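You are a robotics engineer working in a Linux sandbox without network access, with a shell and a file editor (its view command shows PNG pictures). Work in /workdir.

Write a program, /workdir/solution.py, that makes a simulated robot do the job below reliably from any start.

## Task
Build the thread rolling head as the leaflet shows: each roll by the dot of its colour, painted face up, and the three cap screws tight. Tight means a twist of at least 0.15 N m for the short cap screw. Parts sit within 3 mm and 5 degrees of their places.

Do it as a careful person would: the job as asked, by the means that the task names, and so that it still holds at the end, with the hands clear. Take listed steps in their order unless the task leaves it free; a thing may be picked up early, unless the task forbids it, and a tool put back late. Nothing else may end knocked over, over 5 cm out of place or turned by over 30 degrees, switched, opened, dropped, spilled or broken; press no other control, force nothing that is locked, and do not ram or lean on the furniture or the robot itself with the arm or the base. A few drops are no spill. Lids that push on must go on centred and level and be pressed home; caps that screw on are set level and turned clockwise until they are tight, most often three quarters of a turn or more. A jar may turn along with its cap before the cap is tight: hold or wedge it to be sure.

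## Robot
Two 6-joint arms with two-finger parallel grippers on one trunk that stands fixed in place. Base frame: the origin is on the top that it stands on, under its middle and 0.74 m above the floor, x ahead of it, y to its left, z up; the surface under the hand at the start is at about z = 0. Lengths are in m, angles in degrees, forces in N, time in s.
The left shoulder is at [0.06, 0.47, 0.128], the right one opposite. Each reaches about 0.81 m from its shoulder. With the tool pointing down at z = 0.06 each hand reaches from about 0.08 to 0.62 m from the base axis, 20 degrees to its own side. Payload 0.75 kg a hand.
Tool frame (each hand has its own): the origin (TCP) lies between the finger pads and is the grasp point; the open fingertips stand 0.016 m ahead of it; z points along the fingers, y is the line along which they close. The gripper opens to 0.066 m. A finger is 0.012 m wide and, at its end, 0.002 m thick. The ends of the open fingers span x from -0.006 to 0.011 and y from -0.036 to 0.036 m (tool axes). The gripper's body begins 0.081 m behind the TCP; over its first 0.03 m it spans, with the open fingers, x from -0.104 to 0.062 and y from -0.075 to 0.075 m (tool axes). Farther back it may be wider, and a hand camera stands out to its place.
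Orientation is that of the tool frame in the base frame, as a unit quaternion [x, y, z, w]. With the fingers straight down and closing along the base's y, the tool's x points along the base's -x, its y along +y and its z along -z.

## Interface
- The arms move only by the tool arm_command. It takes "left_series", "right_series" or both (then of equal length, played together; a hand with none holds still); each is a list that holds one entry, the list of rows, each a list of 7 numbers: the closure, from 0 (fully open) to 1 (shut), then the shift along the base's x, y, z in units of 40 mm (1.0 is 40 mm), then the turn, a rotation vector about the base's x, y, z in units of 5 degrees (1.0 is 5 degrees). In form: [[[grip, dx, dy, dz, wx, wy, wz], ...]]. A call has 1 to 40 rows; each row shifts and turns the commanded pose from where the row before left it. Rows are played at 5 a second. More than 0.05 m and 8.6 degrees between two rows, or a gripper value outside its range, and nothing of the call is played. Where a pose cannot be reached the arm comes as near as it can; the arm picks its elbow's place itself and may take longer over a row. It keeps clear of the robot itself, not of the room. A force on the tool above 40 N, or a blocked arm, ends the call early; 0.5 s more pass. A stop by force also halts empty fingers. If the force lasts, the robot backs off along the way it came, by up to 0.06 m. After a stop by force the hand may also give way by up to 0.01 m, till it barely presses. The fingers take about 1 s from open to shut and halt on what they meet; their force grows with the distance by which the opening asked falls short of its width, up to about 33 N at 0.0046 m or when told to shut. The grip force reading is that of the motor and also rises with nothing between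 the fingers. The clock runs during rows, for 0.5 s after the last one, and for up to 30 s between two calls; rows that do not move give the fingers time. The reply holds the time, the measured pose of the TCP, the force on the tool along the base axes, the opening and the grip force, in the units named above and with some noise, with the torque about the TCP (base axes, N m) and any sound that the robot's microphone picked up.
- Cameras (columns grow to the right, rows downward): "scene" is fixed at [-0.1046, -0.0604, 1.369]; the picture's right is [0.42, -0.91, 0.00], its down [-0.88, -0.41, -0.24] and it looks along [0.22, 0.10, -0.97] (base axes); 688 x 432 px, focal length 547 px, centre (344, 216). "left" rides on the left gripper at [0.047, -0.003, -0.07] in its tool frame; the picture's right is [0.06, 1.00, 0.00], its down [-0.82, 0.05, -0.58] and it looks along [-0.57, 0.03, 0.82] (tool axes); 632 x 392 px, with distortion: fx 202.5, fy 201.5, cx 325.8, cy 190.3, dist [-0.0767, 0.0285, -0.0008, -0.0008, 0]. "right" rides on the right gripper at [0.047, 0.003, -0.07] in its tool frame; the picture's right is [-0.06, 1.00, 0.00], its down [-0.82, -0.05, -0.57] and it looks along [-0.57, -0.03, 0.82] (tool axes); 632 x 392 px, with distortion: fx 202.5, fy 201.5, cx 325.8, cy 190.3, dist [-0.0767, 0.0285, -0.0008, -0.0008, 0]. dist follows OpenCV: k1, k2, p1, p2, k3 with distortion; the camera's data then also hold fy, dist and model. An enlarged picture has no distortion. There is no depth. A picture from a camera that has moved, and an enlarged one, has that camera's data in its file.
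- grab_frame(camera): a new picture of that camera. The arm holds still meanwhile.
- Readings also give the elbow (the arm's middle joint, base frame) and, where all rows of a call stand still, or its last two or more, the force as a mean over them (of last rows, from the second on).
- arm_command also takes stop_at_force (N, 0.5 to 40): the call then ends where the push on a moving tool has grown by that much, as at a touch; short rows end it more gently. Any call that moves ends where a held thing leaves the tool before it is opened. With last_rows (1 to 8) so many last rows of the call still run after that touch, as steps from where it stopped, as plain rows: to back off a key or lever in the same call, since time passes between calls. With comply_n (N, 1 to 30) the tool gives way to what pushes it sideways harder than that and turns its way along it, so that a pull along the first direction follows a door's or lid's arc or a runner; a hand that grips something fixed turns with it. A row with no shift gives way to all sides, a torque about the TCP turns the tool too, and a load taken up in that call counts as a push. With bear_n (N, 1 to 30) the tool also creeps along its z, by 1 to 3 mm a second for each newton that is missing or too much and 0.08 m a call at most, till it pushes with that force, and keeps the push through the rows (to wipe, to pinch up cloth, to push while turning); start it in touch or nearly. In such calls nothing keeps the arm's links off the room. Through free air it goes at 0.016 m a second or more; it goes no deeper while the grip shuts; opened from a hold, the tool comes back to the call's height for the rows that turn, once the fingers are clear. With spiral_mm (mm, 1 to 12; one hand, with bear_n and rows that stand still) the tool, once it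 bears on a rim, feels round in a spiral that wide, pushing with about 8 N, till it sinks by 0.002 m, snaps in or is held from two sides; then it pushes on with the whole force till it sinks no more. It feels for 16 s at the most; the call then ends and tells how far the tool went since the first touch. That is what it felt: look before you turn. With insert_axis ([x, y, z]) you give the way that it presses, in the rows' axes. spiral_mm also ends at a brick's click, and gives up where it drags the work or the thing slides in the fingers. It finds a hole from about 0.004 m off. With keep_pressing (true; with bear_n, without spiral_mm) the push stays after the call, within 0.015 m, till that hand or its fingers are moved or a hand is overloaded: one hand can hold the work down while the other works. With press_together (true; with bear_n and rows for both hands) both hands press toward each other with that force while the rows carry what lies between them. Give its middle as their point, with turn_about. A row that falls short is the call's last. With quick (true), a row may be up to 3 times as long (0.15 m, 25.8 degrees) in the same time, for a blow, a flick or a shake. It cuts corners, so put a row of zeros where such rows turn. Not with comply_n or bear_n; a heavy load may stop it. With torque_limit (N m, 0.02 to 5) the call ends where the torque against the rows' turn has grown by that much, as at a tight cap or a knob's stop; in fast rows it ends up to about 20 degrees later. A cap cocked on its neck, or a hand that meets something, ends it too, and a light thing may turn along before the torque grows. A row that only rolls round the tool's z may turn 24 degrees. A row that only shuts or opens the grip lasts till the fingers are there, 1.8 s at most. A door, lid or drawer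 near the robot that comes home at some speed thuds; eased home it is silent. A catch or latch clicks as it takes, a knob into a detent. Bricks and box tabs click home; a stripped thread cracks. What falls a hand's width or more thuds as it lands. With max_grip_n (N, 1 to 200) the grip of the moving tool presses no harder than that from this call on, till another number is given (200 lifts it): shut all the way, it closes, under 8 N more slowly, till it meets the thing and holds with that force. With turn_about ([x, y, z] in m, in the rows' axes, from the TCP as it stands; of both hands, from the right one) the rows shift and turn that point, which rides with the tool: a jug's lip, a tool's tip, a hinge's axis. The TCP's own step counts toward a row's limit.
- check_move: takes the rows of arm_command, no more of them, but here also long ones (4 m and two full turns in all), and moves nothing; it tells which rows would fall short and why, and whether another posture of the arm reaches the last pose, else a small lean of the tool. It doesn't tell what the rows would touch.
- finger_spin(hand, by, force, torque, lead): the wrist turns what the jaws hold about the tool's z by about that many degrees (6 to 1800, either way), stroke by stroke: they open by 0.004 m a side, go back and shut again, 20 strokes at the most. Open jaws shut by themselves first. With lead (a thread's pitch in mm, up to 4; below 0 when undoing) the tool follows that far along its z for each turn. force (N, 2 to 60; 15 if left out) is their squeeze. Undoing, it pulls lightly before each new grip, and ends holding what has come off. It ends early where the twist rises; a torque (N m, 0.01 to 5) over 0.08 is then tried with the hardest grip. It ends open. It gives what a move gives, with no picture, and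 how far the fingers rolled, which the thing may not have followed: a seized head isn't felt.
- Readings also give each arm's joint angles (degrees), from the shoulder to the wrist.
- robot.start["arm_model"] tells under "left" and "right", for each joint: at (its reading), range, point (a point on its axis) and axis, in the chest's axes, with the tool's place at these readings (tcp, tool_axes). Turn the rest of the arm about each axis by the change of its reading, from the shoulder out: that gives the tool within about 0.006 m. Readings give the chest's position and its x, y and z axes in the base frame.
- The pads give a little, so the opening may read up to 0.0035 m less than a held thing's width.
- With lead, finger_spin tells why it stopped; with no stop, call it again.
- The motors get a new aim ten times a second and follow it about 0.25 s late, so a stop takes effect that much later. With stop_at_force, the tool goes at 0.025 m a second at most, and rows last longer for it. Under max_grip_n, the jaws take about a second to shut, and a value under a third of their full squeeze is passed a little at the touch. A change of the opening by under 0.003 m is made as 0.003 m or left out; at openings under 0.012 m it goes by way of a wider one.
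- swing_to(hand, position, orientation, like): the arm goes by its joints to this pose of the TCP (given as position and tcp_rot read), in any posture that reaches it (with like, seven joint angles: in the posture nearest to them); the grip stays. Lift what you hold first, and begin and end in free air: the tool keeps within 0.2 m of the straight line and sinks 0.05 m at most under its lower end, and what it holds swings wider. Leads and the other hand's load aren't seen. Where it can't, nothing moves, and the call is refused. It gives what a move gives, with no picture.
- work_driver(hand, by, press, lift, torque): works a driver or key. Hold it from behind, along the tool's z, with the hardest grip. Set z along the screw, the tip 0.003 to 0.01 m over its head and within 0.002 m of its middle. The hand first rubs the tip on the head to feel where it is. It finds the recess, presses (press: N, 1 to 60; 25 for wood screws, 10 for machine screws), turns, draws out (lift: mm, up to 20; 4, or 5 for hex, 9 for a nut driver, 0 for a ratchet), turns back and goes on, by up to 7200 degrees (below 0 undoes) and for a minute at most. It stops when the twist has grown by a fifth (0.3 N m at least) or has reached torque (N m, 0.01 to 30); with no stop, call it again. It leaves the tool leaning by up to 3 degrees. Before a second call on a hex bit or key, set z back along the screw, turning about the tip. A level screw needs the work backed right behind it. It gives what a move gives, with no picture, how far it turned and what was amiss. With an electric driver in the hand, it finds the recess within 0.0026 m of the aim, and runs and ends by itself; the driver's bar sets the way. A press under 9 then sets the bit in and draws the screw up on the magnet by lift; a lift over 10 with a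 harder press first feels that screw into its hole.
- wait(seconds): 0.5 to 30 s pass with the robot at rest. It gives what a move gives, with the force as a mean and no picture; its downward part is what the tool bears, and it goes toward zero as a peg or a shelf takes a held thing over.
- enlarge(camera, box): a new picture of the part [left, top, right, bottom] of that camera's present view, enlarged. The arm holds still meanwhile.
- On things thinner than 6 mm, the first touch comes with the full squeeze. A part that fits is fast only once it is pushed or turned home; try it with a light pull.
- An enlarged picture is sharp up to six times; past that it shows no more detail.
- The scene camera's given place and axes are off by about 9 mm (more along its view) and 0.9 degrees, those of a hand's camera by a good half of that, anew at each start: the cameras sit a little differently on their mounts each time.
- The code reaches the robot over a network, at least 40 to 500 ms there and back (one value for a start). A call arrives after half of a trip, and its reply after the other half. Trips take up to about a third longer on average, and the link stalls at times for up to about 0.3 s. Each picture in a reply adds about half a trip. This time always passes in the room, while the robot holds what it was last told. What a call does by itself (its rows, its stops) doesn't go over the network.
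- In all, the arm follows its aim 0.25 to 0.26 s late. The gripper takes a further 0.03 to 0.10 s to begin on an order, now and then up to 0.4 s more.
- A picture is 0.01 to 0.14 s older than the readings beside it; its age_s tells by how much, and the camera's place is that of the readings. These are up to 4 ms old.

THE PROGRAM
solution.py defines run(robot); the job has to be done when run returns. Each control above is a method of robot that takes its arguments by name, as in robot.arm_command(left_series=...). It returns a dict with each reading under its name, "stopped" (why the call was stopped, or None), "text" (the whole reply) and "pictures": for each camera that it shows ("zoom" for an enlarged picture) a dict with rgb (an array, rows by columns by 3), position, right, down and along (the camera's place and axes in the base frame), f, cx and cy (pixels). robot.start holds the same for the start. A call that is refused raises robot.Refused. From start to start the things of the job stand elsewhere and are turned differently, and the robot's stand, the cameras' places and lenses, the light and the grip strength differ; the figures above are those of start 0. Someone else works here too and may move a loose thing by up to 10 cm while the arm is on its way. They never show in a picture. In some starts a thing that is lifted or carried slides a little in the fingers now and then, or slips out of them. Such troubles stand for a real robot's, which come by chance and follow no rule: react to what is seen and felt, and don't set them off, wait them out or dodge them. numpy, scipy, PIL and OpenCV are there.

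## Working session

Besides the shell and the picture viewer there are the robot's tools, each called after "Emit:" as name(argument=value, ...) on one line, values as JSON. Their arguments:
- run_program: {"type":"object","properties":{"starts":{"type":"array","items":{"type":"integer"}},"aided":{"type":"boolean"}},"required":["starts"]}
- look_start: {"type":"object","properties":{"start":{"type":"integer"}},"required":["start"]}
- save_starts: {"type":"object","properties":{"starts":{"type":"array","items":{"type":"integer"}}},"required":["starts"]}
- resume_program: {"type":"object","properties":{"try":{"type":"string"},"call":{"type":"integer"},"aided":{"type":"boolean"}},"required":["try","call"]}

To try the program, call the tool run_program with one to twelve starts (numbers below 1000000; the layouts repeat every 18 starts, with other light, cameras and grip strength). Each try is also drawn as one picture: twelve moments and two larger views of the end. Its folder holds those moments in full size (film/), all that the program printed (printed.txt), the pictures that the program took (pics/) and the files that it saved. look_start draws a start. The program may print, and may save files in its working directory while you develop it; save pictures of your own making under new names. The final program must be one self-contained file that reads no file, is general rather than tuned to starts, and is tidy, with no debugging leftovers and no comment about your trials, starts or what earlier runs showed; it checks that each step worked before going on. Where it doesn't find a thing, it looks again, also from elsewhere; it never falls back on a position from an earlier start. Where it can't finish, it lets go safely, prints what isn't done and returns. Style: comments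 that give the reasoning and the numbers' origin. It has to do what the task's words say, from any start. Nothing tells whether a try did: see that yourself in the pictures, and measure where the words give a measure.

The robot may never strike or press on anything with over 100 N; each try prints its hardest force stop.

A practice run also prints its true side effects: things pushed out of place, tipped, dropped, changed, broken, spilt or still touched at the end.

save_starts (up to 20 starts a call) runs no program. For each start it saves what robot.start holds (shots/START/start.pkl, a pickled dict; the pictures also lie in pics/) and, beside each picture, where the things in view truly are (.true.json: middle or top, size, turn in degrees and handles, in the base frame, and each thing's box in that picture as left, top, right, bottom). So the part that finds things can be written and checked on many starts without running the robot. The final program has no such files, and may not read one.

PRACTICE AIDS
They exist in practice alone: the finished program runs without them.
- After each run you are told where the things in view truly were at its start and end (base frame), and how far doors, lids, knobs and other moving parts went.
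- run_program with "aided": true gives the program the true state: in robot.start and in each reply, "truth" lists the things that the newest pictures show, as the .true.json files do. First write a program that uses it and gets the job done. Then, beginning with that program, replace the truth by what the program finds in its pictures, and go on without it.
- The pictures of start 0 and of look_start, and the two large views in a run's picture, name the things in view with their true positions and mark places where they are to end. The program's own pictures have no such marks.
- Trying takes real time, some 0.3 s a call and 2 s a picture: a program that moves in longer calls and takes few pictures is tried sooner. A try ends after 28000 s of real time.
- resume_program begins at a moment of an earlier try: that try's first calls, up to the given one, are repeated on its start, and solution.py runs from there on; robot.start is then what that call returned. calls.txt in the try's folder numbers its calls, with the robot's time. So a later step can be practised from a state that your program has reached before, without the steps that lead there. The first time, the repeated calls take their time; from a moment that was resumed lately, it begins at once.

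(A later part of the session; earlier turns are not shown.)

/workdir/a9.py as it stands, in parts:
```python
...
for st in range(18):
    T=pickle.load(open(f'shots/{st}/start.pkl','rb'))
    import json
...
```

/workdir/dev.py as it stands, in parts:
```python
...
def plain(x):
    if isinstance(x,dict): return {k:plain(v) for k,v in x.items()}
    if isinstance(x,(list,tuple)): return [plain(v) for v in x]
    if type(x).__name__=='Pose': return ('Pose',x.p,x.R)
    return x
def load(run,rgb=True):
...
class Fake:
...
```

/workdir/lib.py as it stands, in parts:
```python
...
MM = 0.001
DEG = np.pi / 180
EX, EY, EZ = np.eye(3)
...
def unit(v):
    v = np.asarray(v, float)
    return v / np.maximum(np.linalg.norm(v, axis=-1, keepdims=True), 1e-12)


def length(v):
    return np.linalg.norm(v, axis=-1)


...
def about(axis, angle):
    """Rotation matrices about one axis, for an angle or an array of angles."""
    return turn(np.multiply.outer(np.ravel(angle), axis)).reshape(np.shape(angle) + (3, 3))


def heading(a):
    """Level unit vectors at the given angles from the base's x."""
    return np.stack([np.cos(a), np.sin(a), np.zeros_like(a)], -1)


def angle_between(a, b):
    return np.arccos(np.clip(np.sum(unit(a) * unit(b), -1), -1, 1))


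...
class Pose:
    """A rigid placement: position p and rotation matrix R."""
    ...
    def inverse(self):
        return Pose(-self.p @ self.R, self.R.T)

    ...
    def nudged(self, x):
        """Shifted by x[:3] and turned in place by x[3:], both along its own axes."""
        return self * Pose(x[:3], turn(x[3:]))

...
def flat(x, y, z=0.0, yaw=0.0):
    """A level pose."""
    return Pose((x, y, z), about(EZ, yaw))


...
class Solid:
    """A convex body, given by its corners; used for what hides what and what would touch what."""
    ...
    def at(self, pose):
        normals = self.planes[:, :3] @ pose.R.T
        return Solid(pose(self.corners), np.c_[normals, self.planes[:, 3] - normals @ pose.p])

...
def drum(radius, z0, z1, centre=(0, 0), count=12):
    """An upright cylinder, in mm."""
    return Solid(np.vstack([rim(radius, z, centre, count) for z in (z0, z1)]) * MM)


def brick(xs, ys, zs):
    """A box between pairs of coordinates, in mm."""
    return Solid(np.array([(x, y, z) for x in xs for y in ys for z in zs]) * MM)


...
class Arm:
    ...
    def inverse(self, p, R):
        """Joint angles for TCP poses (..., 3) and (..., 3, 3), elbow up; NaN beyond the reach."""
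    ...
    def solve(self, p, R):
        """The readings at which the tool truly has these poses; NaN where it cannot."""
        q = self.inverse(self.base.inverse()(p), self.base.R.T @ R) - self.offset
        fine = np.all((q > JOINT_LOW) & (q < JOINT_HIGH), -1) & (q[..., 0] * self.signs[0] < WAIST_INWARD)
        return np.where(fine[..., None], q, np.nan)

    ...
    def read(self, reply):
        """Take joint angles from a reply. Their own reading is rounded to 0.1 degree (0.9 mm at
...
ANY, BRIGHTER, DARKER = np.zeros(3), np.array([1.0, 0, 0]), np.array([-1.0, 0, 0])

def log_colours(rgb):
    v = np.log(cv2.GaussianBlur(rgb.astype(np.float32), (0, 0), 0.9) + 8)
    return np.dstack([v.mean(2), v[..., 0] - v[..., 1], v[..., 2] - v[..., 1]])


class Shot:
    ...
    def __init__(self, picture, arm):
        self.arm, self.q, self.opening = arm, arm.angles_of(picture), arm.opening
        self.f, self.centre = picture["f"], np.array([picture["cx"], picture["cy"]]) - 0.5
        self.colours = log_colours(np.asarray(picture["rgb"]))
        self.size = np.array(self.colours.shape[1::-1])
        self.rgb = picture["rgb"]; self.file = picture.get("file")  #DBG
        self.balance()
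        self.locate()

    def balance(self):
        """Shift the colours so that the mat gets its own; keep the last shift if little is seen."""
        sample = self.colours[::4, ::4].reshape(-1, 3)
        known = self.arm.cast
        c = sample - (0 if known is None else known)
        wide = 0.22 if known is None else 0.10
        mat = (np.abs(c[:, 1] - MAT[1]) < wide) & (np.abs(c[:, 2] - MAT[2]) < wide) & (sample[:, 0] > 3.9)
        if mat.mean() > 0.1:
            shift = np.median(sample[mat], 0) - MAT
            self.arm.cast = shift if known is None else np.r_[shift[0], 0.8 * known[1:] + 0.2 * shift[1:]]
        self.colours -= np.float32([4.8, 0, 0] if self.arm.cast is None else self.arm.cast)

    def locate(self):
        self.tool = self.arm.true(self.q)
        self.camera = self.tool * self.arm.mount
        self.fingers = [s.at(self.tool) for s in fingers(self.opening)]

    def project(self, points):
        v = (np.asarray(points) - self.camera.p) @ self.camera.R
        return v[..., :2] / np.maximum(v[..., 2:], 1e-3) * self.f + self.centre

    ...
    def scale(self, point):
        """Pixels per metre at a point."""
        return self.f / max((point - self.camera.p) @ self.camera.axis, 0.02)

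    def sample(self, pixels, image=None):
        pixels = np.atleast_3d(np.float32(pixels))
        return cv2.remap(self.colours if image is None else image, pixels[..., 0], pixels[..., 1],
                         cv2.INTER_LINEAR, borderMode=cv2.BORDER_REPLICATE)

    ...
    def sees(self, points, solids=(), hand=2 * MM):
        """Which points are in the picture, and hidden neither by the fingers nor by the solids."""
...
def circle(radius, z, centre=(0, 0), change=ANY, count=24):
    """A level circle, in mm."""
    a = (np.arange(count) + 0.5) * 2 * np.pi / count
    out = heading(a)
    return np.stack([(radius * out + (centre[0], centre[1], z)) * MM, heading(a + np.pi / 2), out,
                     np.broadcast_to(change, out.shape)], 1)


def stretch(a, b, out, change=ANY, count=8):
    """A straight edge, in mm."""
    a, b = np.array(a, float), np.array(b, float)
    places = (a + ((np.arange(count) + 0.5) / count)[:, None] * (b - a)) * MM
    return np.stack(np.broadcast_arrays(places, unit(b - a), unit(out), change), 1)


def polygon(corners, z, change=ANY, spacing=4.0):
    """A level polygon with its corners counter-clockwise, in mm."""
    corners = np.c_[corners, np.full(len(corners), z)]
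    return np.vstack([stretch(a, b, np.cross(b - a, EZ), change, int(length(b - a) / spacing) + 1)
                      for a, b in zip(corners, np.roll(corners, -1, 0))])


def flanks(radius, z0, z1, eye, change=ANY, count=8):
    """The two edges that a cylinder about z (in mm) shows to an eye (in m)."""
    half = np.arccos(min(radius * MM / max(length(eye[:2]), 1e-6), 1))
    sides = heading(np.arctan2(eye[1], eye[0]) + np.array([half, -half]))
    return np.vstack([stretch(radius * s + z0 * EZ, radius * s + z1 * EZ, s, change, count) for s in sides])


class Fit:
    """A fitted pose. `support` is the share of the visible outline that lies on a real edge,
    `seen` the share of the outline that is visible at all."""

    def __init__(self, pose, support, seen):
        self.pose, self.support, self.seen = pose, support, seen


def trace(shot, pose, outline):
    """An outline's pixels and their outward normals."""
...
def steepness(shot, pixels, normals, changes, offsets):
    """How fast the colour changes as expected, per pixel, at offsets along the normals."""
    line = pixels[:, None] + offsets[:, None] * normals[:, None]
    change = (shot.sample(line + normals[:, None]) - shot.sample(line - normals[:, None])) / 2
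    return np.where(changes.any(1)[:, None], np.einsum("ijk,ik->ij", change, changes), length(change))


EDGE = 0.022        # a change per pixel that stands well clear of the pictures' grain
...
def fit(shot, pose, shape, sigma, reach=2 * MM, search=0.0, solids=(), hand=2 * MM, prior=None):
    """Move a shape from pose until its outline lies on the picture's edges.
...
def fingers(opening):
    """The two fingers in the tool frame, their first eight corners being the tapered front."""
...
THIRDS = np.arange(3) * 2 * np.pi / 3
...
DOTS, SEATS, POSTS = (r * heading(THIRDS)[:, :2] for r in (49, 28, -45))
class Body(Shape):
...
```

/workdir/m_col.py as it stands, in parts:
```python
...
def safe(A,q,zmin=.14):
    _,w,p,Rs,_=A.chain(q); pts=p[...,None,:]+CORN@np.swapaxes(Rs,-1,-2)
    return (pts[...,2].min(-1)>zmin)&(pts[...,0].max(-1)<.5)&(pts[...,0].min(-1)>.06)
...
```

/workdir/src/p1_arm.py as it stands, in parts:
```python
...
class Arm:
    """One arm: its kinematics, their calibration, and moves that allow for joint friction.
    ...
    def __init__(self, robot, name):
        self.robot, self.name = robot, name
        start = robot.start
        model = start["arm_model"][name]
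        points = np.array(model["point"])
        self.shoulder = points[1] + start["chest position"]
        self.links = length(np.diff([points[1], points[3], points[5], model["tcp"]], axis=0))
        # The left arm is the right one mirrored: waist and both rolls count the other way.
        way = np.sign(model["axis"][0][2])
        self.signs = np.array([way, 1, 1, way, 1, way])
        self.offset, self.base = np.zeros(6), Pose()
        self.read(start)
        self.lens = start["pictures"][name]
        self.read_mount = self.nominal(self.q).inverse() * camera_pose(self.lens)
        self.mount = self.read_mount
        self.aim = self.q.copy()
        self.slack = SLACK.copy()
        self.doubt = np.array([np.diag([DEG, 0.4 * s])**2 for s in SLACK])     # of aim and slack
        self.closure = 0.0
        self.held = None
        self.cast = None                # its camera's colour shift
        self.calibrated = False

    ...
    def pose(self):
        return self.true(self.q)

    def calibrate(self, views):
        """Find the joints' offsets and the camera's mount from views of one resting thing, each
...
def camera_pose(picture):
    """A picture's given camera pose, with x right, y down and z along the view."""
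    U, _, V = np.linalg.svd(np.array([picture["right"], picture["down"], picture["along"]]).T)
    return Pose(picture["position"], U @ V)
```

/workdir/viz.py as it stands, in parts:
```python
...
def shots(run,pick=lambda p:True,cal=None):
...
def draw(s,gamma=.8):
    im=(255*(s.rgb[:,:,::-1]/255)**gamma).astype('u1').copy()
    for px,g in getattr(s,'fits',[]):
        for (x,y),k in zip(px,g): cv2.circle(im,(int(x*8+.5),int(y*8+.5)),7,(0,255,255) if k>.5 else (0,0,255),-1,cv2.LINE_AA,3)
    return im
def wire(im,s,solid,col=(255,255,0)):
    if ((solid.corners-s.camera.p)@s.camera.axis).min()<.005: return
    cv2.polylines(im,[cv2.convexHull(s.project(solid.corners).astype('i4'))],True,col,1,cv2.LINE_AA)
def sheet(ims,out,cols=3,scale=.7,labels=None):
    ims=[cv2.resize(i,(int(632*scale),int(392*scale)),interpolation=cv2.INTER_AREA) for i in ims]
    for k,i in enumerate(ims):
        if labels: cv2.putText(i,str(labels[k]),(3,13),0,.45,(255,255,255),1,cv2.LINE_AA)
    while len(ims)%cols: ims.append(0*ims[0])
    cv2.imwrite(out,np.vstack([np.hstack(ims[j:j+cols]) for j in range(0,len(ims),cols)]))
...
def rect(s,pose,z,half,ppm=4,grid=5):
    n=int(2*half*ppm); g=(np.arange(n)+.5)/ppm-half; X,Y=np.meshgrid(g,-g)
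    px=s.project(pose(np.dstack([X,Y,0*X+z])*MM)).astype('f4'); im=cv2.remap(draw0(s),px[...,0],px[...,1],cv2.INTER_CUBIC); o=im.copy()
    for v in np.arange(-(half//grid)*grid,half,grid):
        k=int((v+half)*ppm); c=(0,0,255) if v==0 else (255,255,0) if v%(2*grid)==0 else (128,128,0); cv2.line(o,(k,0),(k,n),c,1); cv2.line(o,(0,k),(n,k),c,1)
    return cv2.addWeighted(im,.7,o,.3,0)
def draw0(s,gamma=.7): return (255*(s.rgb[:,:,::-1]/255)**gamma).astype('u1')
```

View /workdir/v/a.png

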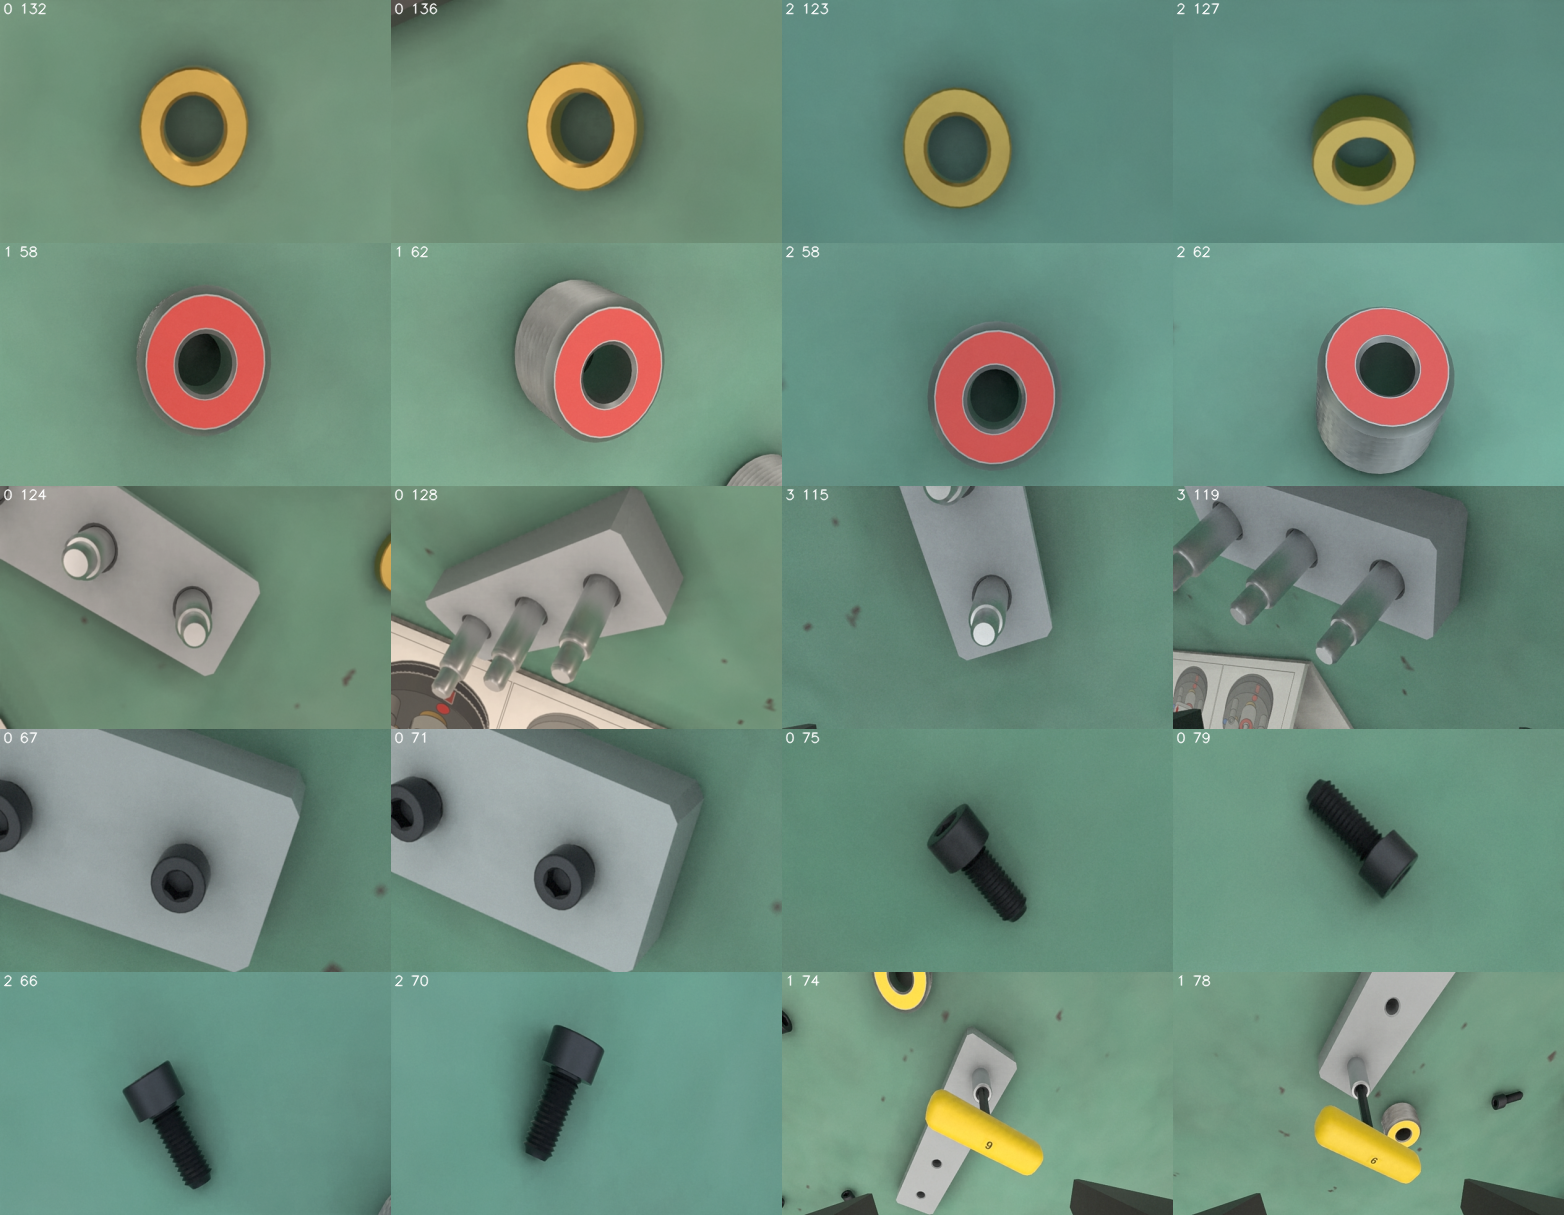

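```bash
cd /workdir && python3 - <<'E'
s=open('src/p2_vision.py').read()
a=s.index('def flanks('); b=s.index('class Fit:')
s=s[:a]+'''def silhouette(profile, eye, change=ANY):
    """The contour that a turned part shows to an eye (in m, in the part's frame). The profile
    lists radius and height (in mm) from the middle of its underside to the middle of its top."""
    profile, eye, edges = np.array(profile, float), eye / MM, []
    steps = unit(np.diff(profile, axis=0))
    for (r, z), before, after in zip(profile[1:], steps, steps[1:]):
        if before[0] * after[1] <= before[1] * after[0]:
            continue                                    # a hollow corner shows no contour
        ring = circle(r, z, change=change, count=int(3 * r) + 12)
        normals = [dz * ring[:, 2] - dr * EZ for dr, dz in (before, after)]
        faces = [np.sum(n * (eye - ring[:, 0] / MM), 1) > 0 for n in normals]
        ring[:, 2] = unit(normals[0] + normals[1])
        edges.append(ring[faces[0] != faces[1]])
    for (r, z0), (r1, z1) in zip(profile, profile[1:]):
        if r == r1 and r < length(eye[:2]):
            sides = heading(np.arctan2(eye[1], eye[0]) + np.array([1, -1]) * np.arccos(r / length(eye[:2])))
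            count = int((z1 - z0) / 1.5 * length(unit(eye)[:2])) + 1
            edges += [stretch(r * s + z0 * EZ, r * s + z1 * EZ, s, change, count) for s in sides]
    return np.vstack(edges)


'''+s[b:]
open('src/p2_vision.py','w').write(s)
E
cat src/p*.py > lib.py; cat > meas.py <<'E'
from viz import *
import sys
np.set_printoptions(precision=2,suppress=True,linewidth=200)
def chamf(r,z0,z1,c0,c1): return [(r-c0,z0),(r,z0+c0),(r,z1-c1),(r-c1,z1)]
def plate(p,eye):
    t,rm,rt,sx,sy,h1,h2,rb,zb,ri=p
    cs=[ (about(EZ,a)@np.r_[c,0])[:2] for a in THIRDS for c in ([rm,0],about(EZ,np.pi/3)[:2,:2]@[sx,-sy],about(EZ,np.pi/3)[:2,:2]@[rt,0],about(EZ,np.pi/3)[:2,:2]@[sx,sy])]
    P=np.array(cs); E=[stretch(np.r_[a,t],np.r_[b,t],np.cross(np.r_[b-a,0],EZ),DARKER,3 if k%4 in(1,2) else 10) for k,(a,b) in enumerate(zip(P,np.roll(P,-1,0)))]
    return np.vstack(E+[circle(h1,t,c,BRIGHTER) for c in POSTS]+[circle(h2,t,c,BRIGHTER) for c in SEATS]+[silhouette([(0,t),(rb,t),(rb,zb),(0,zb)],eye,BRIGHTER),circle(ri,zb,change=BRIGHTER)])
YB=np.array([.5,.3,-.6])
def ring(p,eye): return np.vstack([circle(p[0],p[2],change=DARKER,count=40),circle(p[1],p[2],change=BRIGHTER,count=40),silhouette([(0,0),(p[3],0),(p[3],p[2]-.5),(0,p[2]-.5)],eye,np.array([0,-.3,1.]))])
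def roll(p,eye): return np.vstack([circle(p[0],p[2],change=np.array([0,-1,0.]),count=40),circle(p[1],p[2],change=np.array([0,1,0.]),count=40),silhouette([(0,0)]+chamf(p[3],0,p[2],p[4],p[4])+[(0,p[2])],eye,np.array([0,-1,0.]))])
def screw(p,eye): return silhouette([(0,0)]+chamf(p[0],0,20,p[2],.01)[:2]+[(p[0],p[4])]+chamf(p[1],p[4],p[5],.3,p[3])+[(0,p[5])],eye,BRIGHTER)
def spindle(p,eye): return np.vstack([silhouette([(0,17),(p[0],17),(p[0],p[2]-p[4]),(p[0]-p[4],p[2]),(p[1],p[2]),(p[1],p[5]-p[3]),(p[1]-p[3],p[5]),(0,p[5])],eye),circle(p[1]-p[3],p[5])])
def block(p,eye):
    a,b,c,z=p; return polygon([(a,-b+c),(a,b-c),(a-c,b),(c-a,b),(-a,b-c),(-a,c-b),(c-a,-b),(a-c,-b)],z,DARKER)
def measure(f,p,tag,start,free,hid=lambda p:[],pick=lambda t:True):
    p=np.array(p,float); V=[]
    class Sh(Shape):
        def outline(s,eye): return f(p,eye)
    sh=Sh(); sh.hiding=hid(p)
    for st in range(8):
        lg,notes,A,S=shots(f'runs/007_start{st}',lambda q:q['tag'].startswith('close') and tag in q['tag'])
        for s in S:
            T=[t for t in lg[0][2]['truth'] if t['name']==s.p['tag'][6:]]
            t=min(T,key=lambda t:length(s.project(t['centre'])-s.size/2))
            if not pick(t): continue
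            best=max([fit(s,P,sh,free,search=7*MM,hand=6*MM) for P in start(t)],key=lambda r:r.support)
            if best.support>.4: V.append([s,best.pose])
    fr=np.flatnonzero(np.array(free)>1e-4)
    for it in range(4):
        H=np.eye(len(p))*1.; g=np.zeros(len(p)); sup=[]
        for v in V:
            s=v[0]; s.fits=[]; r=fit(s,v[1],sh,free,reach=1*MM,hand=6*MM); v[1]=P=r.pose; eye=P.inverse()(s.camera.p); O=f(p,eye); sup.append(r.support)
            ok=s.sees(P(O[:,0]),[h.at(P) for h in sh.hiding],6*MM); px,n=trace(s,P,O); w=s.scale(P.p)*.8*MM+1; off=np.arange(-w,w,.2)
            stp=steepness(s,px,n,O[:,3],off); k=stp.argmax(1); ok&=(stp.max(1)>EDGE)&(k>0)&(k<len(off)-1); e=off[k]; W=ok/(1+e**2)
            def dp(j):
                O2=f(p+1e-4*np.eye(len(p))[j],eye)
                return np.sum((s.project(P(O2[:,0]))-px)*n,1)/1e-4 if len(O2)==len(O) else 0*e
            J=np.stack([dp(j) for j in range(len(p))],1); K=np.stack([np.sum((s.project(P.nudged(1e-6*np.eye(6)[j])(O[:,0]))-px)*n,1)/1e-6 for j in fr],1)
            KK=np.linalg.inv(K.T@(K*W[:,None])+np.diag(np.array(free)[fr]**-2.)); Q=np.diag(W)-(K*W[:,None])@KK@(K*W[:,None]).T
            H+=J.T@Q@J; g+=J.T@Q@e
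        p+=np.linalg.solve(H,g)
    print(tag,len(V),p,'sd',np.sqrt(np.diag(np.linalg.inv(H))),'support',np.round(np.mean(sup),2)); return V
LV=[.01,.01,1e-5,1e-5,1e-5,.3]; c2=lambda t:t['centre'][:2]
def lie(t):
    return [Pose(np.r_[c2(t),.005],about(EZ,a)@about(EY,81*DEG))*Pose([0,0,-.014]) for a in np.arange(12)*30*DEG]
if __name__=='__main__':
    measure(plate,[7,40.3,55.3,54,5.3,4.8,5.5,17.8,22,14],'plate',lambda t:[flat(*c2(t),0,t['yaw']*DEG)*flat(0,-.0075,0,-np.pi/2)],LV,lambda p:[drum(17,7,21)])
    measure(ring,[12.3,8,8.5,12.7],'ring',lambda t:[flat(*c2(t))],LV)
    measure(roll,[16,8.5,26,18,1.5],'thread roll',lambda t:[flat(*c2(t))],LV,pick=lambda t:'red' in t['name'])
    V=measure(screw,[3.9,6.5,1,.6,20,28],'cap screw',lie,[.01,.01,.01,.3,.03,1e-5],lambda p:[drum(6.2,20.3,27.5),drum(3.6,1,20)],pick=lambda t:t['tilt']>9)
    print([(round(float(angle_between(P.axis,EZ)/DEG)),round(float(P([0,0,.024])[2]/MM),1)) for s,P in V])
    V=measure(spindle,[7,5,48,1,.7,61],'roll spindle',lambda t:[flat(*c2(t),.005)],LV,lambda p:[drum(6.7,0,47),drum(4.7,47,60)])
    sheet([draw(s) for s,P in V[:6]],'v/a.png',scale=.8)
    measure(block,[66,22,2,22],'spindle block',lambda t:[flat(*c2(t),0,t['yaw']*DEG)],LV)
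E
python3 meas.py
```

```text
plate 15 [ 6.72 40.23 55.7  54.06  6.05  4.43  5.18 18.11 20.88 14.31] sd [0.06 0.03 0.06 0.07 0.07 0.01 0.01 0.01 0.07 0.02] support 0.88
ring 16 [12.47  7.98  8.15 12.86] sd [0.01 0.01 0.05 0.01] support 0.97
thread roll 11 [15.37  8.54 26.48 17.89  2.85] sd [0.01 0.01 0.08 0.01 0.08] support 0.97
cap screw 15 [ 3.65  6.41  1.79  0.43 20.15 28.24] sd [0.05 0.08 0.14 0.08 0.25 0.34] support 0.69
[(80, 5.7), (74, 4.8), (71, -3.4), (79, 7.0), (82, 5.1), (84, 4.0), (83, 0.1), (82, 2.4), (81, 5.2), (79, 7.3), (81, 5.3), (80, 3.3), (81, 6.9), (79, 6.5), (81, 3.6)]
roll spindle 16 [ 6.87  4.77 48.06  0.93  0.64 61.99] sd [0.02 0.03 0.71 0.03 0.71 0.06] support 0.86
spindle block 12 [65.68 22.02  3.11 22.77] sd [0.24 0.08 0.07 0.75] support 0.95
```

View /workdir/v/a.png

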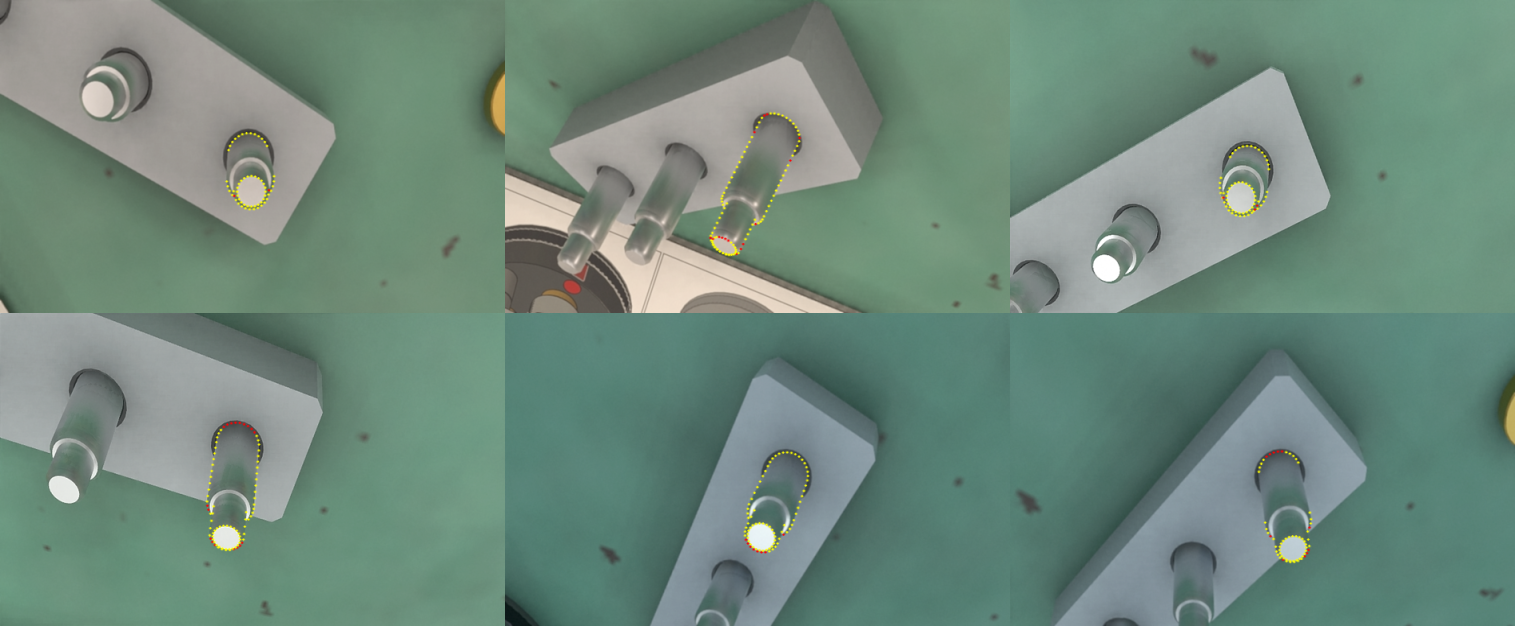

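```bash
cd /workdir && python3 - <<'E'
s=open('src/p2_vision.py').read()
s=s.replace('''def log_colours(rgb):
    v = np.log(cv2.GaussianBlur(rgb.astype(np.float32), (0, 0), 0.9) + 8)
    return np.dstack([v.mean(2), v[..., 0] - v[..., 1], v[..., 2] - v[..., 1]])
''','''def opposed(v):
    """Red, green and blue as their mean, red less green and blue less green."""
    return np.dstack([v.mean(2), v[..., 0] - v[..., 1], v[..., 2] - v[..., 1]])
''')
s=s.replace('''        self.colours = log_colours(np.asarray(picture["rgb"]))
''','''        smooth = cv2.GaussianBlur(np.asarray(picture["rgb"], np.float32), (0, 0), 0.9) + 8
        self.colours = opposed(np.log(smooth))
''')
s=s.replace('''        self.balance()
        self.locate()
''','''        _, red, blue = self.balance()
        # Edges are located on plain values: in logarithms they would shift toward the dark side.
        self.plain = opposed(smooth / np.exp(np.float32([red, 0, blue])))
        self.locate()
''')
s=s.replace('''        self.colours -= np.float32([4.8, 0, 0] if self.arm.cast is None else self.arm.cast)
''','''        cast = np.float32([4.8, 0, 0] if self.arm.cast is None else self.arm.cast)
        self.colours -= cast
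        return cast
''')
s=s.replace('''    change = (shot.sample(line + normals[:, None]) - shot.sample(line - normals[:, None])) / 2
''','''    ahead, behind = (shot.sample(line + side * normals[:, None], shot.plain) for side in (1, -1))
    change = (ahead - behind) / (ahead + behind)[..., :1].mean(1, keepdims=True)
''')
s=s.replace('"""How fast the colour changes as expected, per pixel, at offsets along the normals."""','"""How fast the colour changes as expected at offsets along the normals, per pixel and as a\n    share of the brightness there."""')
open('src/p2_vision.py','w').write(s)
s=open('meas.py').read()
s=s.replace("circle(p[0],p[2],change=DARKER,count=40),circle(p[1],p[2],change=BRIGHTER,count=40)","circle(p[0],p[2],change=-YB,count=40),circle(p[1],p[2],change=YB,count=40)").replace("YB=np.array([.5,.3,-.6])","YB=unit([.3,.6,-.7])").replace("np.array([0,-.3,1.])","unit([.5,-.5,.5])")
s=s.replace("q['tag'].startswith('close') and tag in q['tag']","tag in q['tag']")
s=s.replace("if __name__=='__main__':","""def body(p,eye): return np.vstack([circle(p[0],p[1],count=72),circle(p[2],p[1],change=BRIGHTER)]+[circle(p[3],p[1],c*p[8]/49) for c in DOTS]+[circle(p[4],p[1],c*p[9]/28,BRIGHTER) for c in SEATS]+[circle(r,p[7],c*p[10]/45,ch) for c in POSTS for r,ch in ((p[5],DARKER),(p[6],BRIGHTER))])
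if __name__=='__main__':
    measure(body,[55.8,34,12.9,6,6.08,7.5,4.9,69.2,49,28,45],'body',lambda t:[flat(*c2(t),0,t['yaw']*DEG-np.pi/2)],LV,lambda p:Body().hiding)
    measure(body,[55.8,34,12,6,5.1,7.5,4.0,69.2,49,28,45],'body',lambda t:[flat(*c2(t),0,t['yaw']*DEG-np.pi/2)],LV,lambda p:Body().hiding)""")
open('meas.py','w').write(s)
E
cat src/p*.py > lib.py; python3 meas.py; python3 - <<'E'
import sys; sys.path.insert(0,'/workdir')
from viz import *
ims=[]
for st,k in ((0,0),(1,0),(2,0),(4,0),(5,0),(6,0)):
    lg,notes,A,S=shots(f'runs/007_start{st}',lambda p:'body' in p['tag']); ims.append(draw(S[k]))
sheet(ims,'v/a.png',scale=.9)
E
```

```text
body 16 [55.85 33.42 12.81  6.03  6.04  7.53  4.83 68.58 48.99 27.97 44.98] sd [0.07 0.26 0.03 0.01 0.01 0.01 0.01 0.21 0.06 0.04 0.06] support 0.95
body 16 [55.94 33.1  12.83  6.04  6.05  7.56  4.73 68.09 49.07 28.02 45.06] sd [0.07 0.26 0.03 0.01 0.01 0.01 0.01 0.21 0.06 0.04 0.06] support 0.91
plate 15 [ 7.   40.08 55.54 53.89  6.    4.75  5.45 18.2  21.1  14.36] sd [0.06 0.03 0.05 0.07 0.07 0.01 0.01 0.01 0.07 0.02] support 0.89
ring 16 [12.49  8.    8.22 12.9 ] sd [0.01 0.01 0.05 0.01] support 0.96
thread roll 12 [15.45  8.49 26.22 17.89  2.58] sd [0.01 0.01 0.07 0.01 0.07] support 0.98
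cap screw 13 [ 3.73  6.43  1.78  0.34 20.07 28.17] sd [0.05 0.08 0.14 0.09 0.27 0.37] support 0.69
[(80, 6.4), (75, 5.6), (79, 7.1), (80, 6.2), (84, 4.5), (81, 4.7), (82, 3.4), (86, 4.7), (79, 7.2), (81, 5.9), (81, 3.9), (78, 7.1), (81, 4.2)]
roll spindle 16 [ 6.89  4.85 48.02  1.07  0.68 61.97] sd [0.02 0.02 0.71 0.03 0.71 0.06] support 0.87
spindle block 12 [65.58 21.93  3.04 22.8 ] sd [0.23 0.08 0.07 0.75] support 0.95
```

View /workdir/v/a.png

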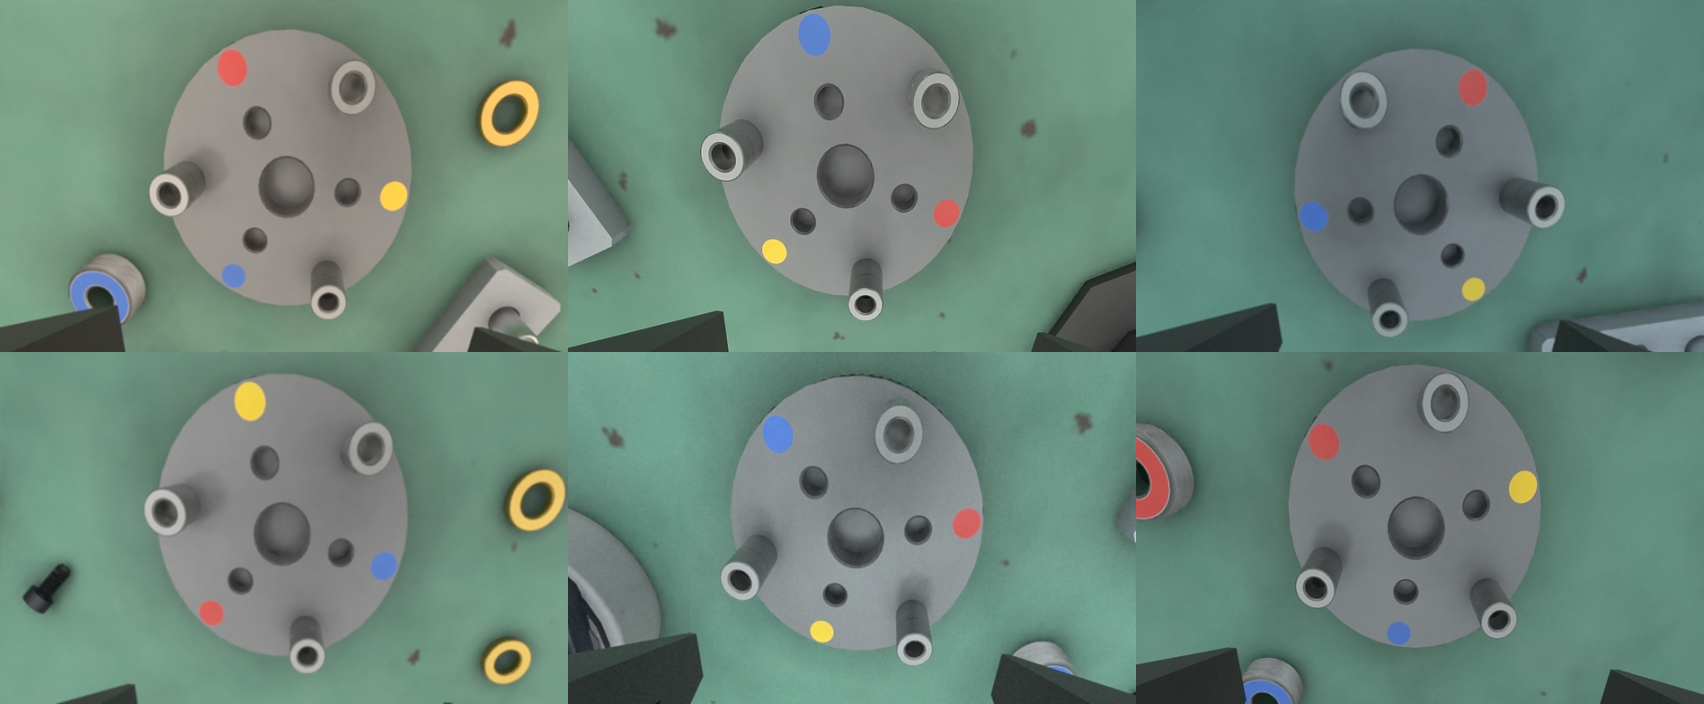

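```bash
cd /workdir
cat > a17.py <<'E'
from viz import *
D=pickle.load(open('v/cal2.pkl','rb')); C=pickle.load(open('v/cals.pkl','rb'))
for (st,h),V in D.items():
    lg,_=pickle.load(open(f'runs/006_start{st}/log.pkl','rb')); a=Arm(Fake(lg),h)
    T=[t for t in lg[0][2]['truth'] if 'body' in t['name']][0]
    B,m=a.calibrate([(v[0],Pose(v[1],v[2])) for v in V])
    C.setdefault(f'runs/006_start{st}',{})[h]=plain(dict(offset=a.offset,mount=a.mount,base=flat(*T['centre'][:2],0,T['yaw']*DEG-np.pi/2)*B.inverse()))
pickle.dump(C,open('v/cals.pkl','wb'))
HAND=[brick((-22,22),(-75,75),(-111,-81)),brick((20,64),(-12,12),(-90,-64)),brick((-110,-20),(-26,26),(-140,-90)),drum(36,-230,-110)]
ims=[]
lg,notes,A,S=shots('runs/006_start0',lambda p:p['tag'] in('hand','fingers'))
for s in S:
    im=draw0(s,.55)
    if s.p['tag']=='hand':
        L=A['left']; L.read(s.p['read'])
        for x in HAND+fingers(L.opening): wire(im,s,x.at(L.pose))
        ims.append(im)
    elif s.arm.name=='left':
        for x in s.fingers: wire(im,s,Solid(x.corners[:8]))
        ims.append(im)
sheet(ims,'v/a.png',cols=2,scale=1.2)
E
python3 a17.py
```

```text
(no output)
```

View /workdir/v/a.png

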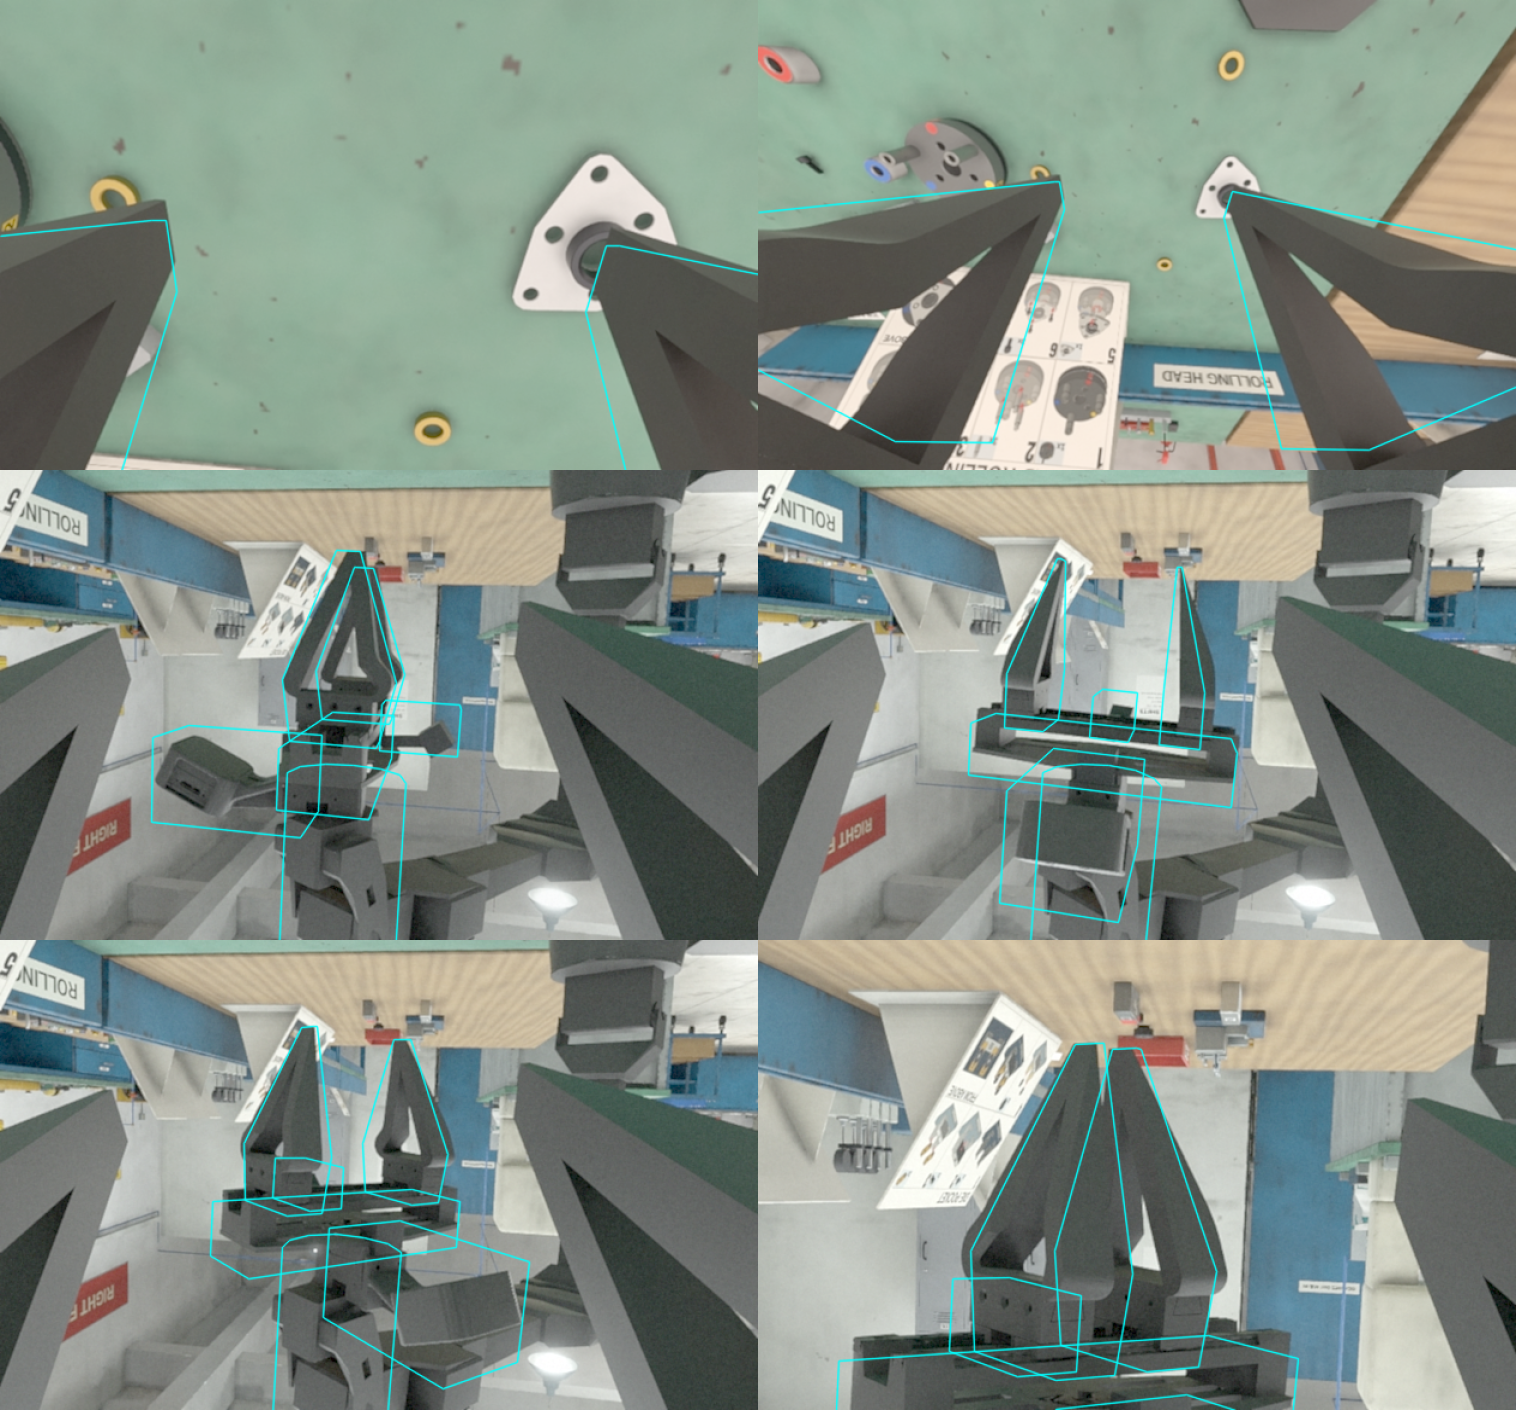

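```bash
cd /workdir && cat > a18.py <<'E'
from viz import *
ims=[]
for st in (0,4,6,7):
    lg,notes,A,S=shots(f'runs/006_start{st}',lambda p:p['tag']=='fingers')
    for s in S[::2]:
        im=rect(s,s.tool*Pose([.003,0,0]),16,45,4.4); ims.append(im[:,130:270])
top=np.hstack(ims); side=[]
lg,notes,A,S=shots('runs/006_start0',lambda p:p['tag']=='hand'); L=A['left']
for k,R,d in ((0,np.array([[1,0,0],[0,0,-1],[0,1,0.]]),None),(1,np.array([[0,0,1],[1,0,0],[0,1,0.]]),0)):
    s=S[k]; L.read(s.p['read']); e=L.pose.inverse()(s.camera.p); print(e)
    side.append(rect(s,L.pose*Pose([0,0,-.04],R),(-np.sign(e[1])*36 if d is None else 0),70,4))
cv2.imwrite('v/a.png',np.vstack([top,np.hstack(side)]))
E
python3 a18.py
```

```text
[ 0.0469915  -0.34450332 -0.02830456]
[-0.34709635 -0.04267802 -0.01609365]
```

View /workdir/v/a.png

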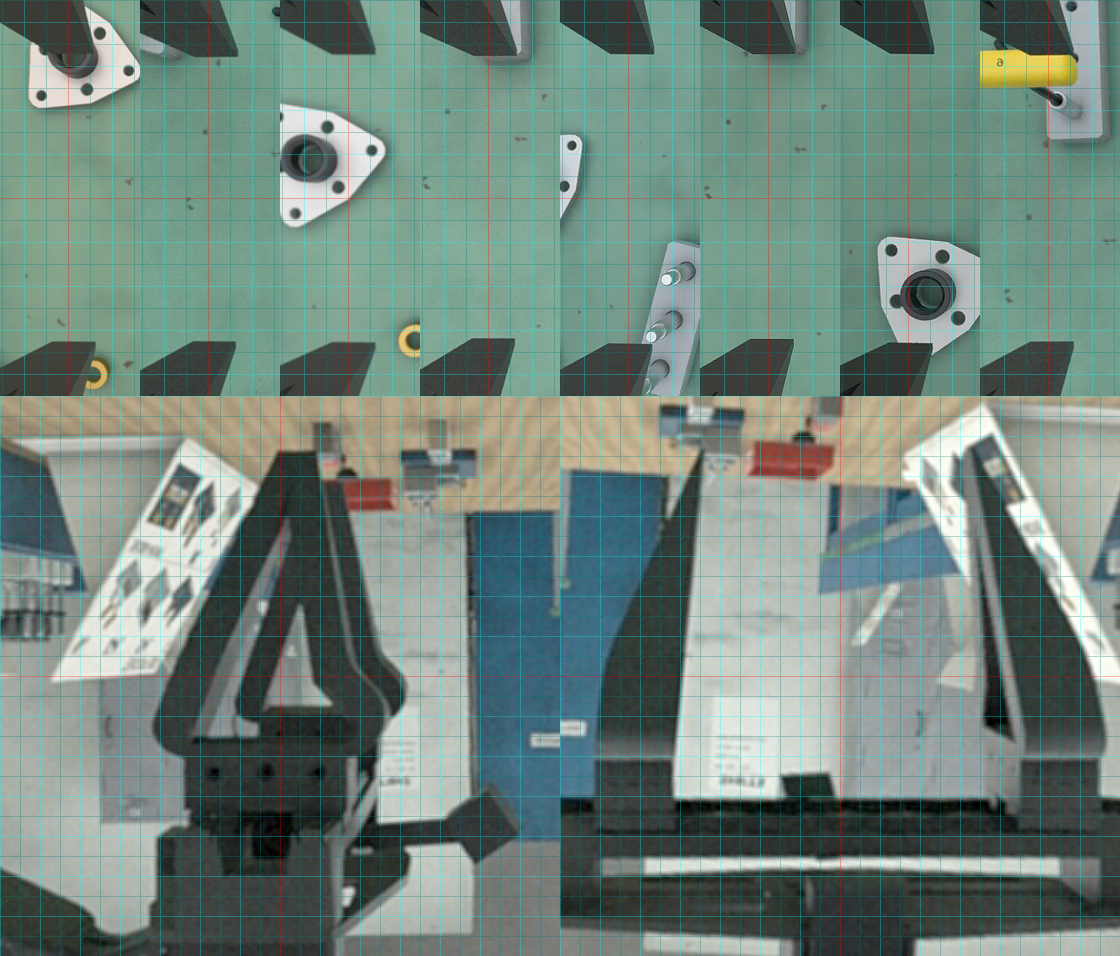

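```bash
cd /workdir
cat > a19.py <<'E'
from viz import *
import json
ims=[]
for st in range(18):
    p=pickle.load(open(f'shots/{st}/start.pkl','rb'))['pictures']['scene']; C=camera_pose(p)
    X,Y=np.meshgrid(np.arange(.85,-.1,-.0032),np.arange(.7,-.65,-.0045),indexing='ij')
    X,Y=np.meshgrid(np.arange(.9,0,-.004),np.arange(.66,-.58,-.004),indexing='ij')
    v=C.inverse()(np.dstack([X,Y,0*X])); px=(v[...,:2]/v[...,2:]*p['f']+[p['cx'],p['cy']]).astype('f4')
    im=cv2.remap(np.array(p['rgb'])[:,:,::-1],px[...,0],px[...,1],cv2.INTER_LINEAR)
    for x in (.5,.6): k=int((.9-x)/.004); im[k,::3]=(0,0,255)
    cv2.putText(im,str(st),(3,13),0,.5,(255,255,255),1); ims.append(im)
cv2.imwrite('v/a.png',np.vstack([np.hstack(ims[i:i+6]) for i in (0,6,12)]))
E
python3 a19.py
```

```text
(no output)
```

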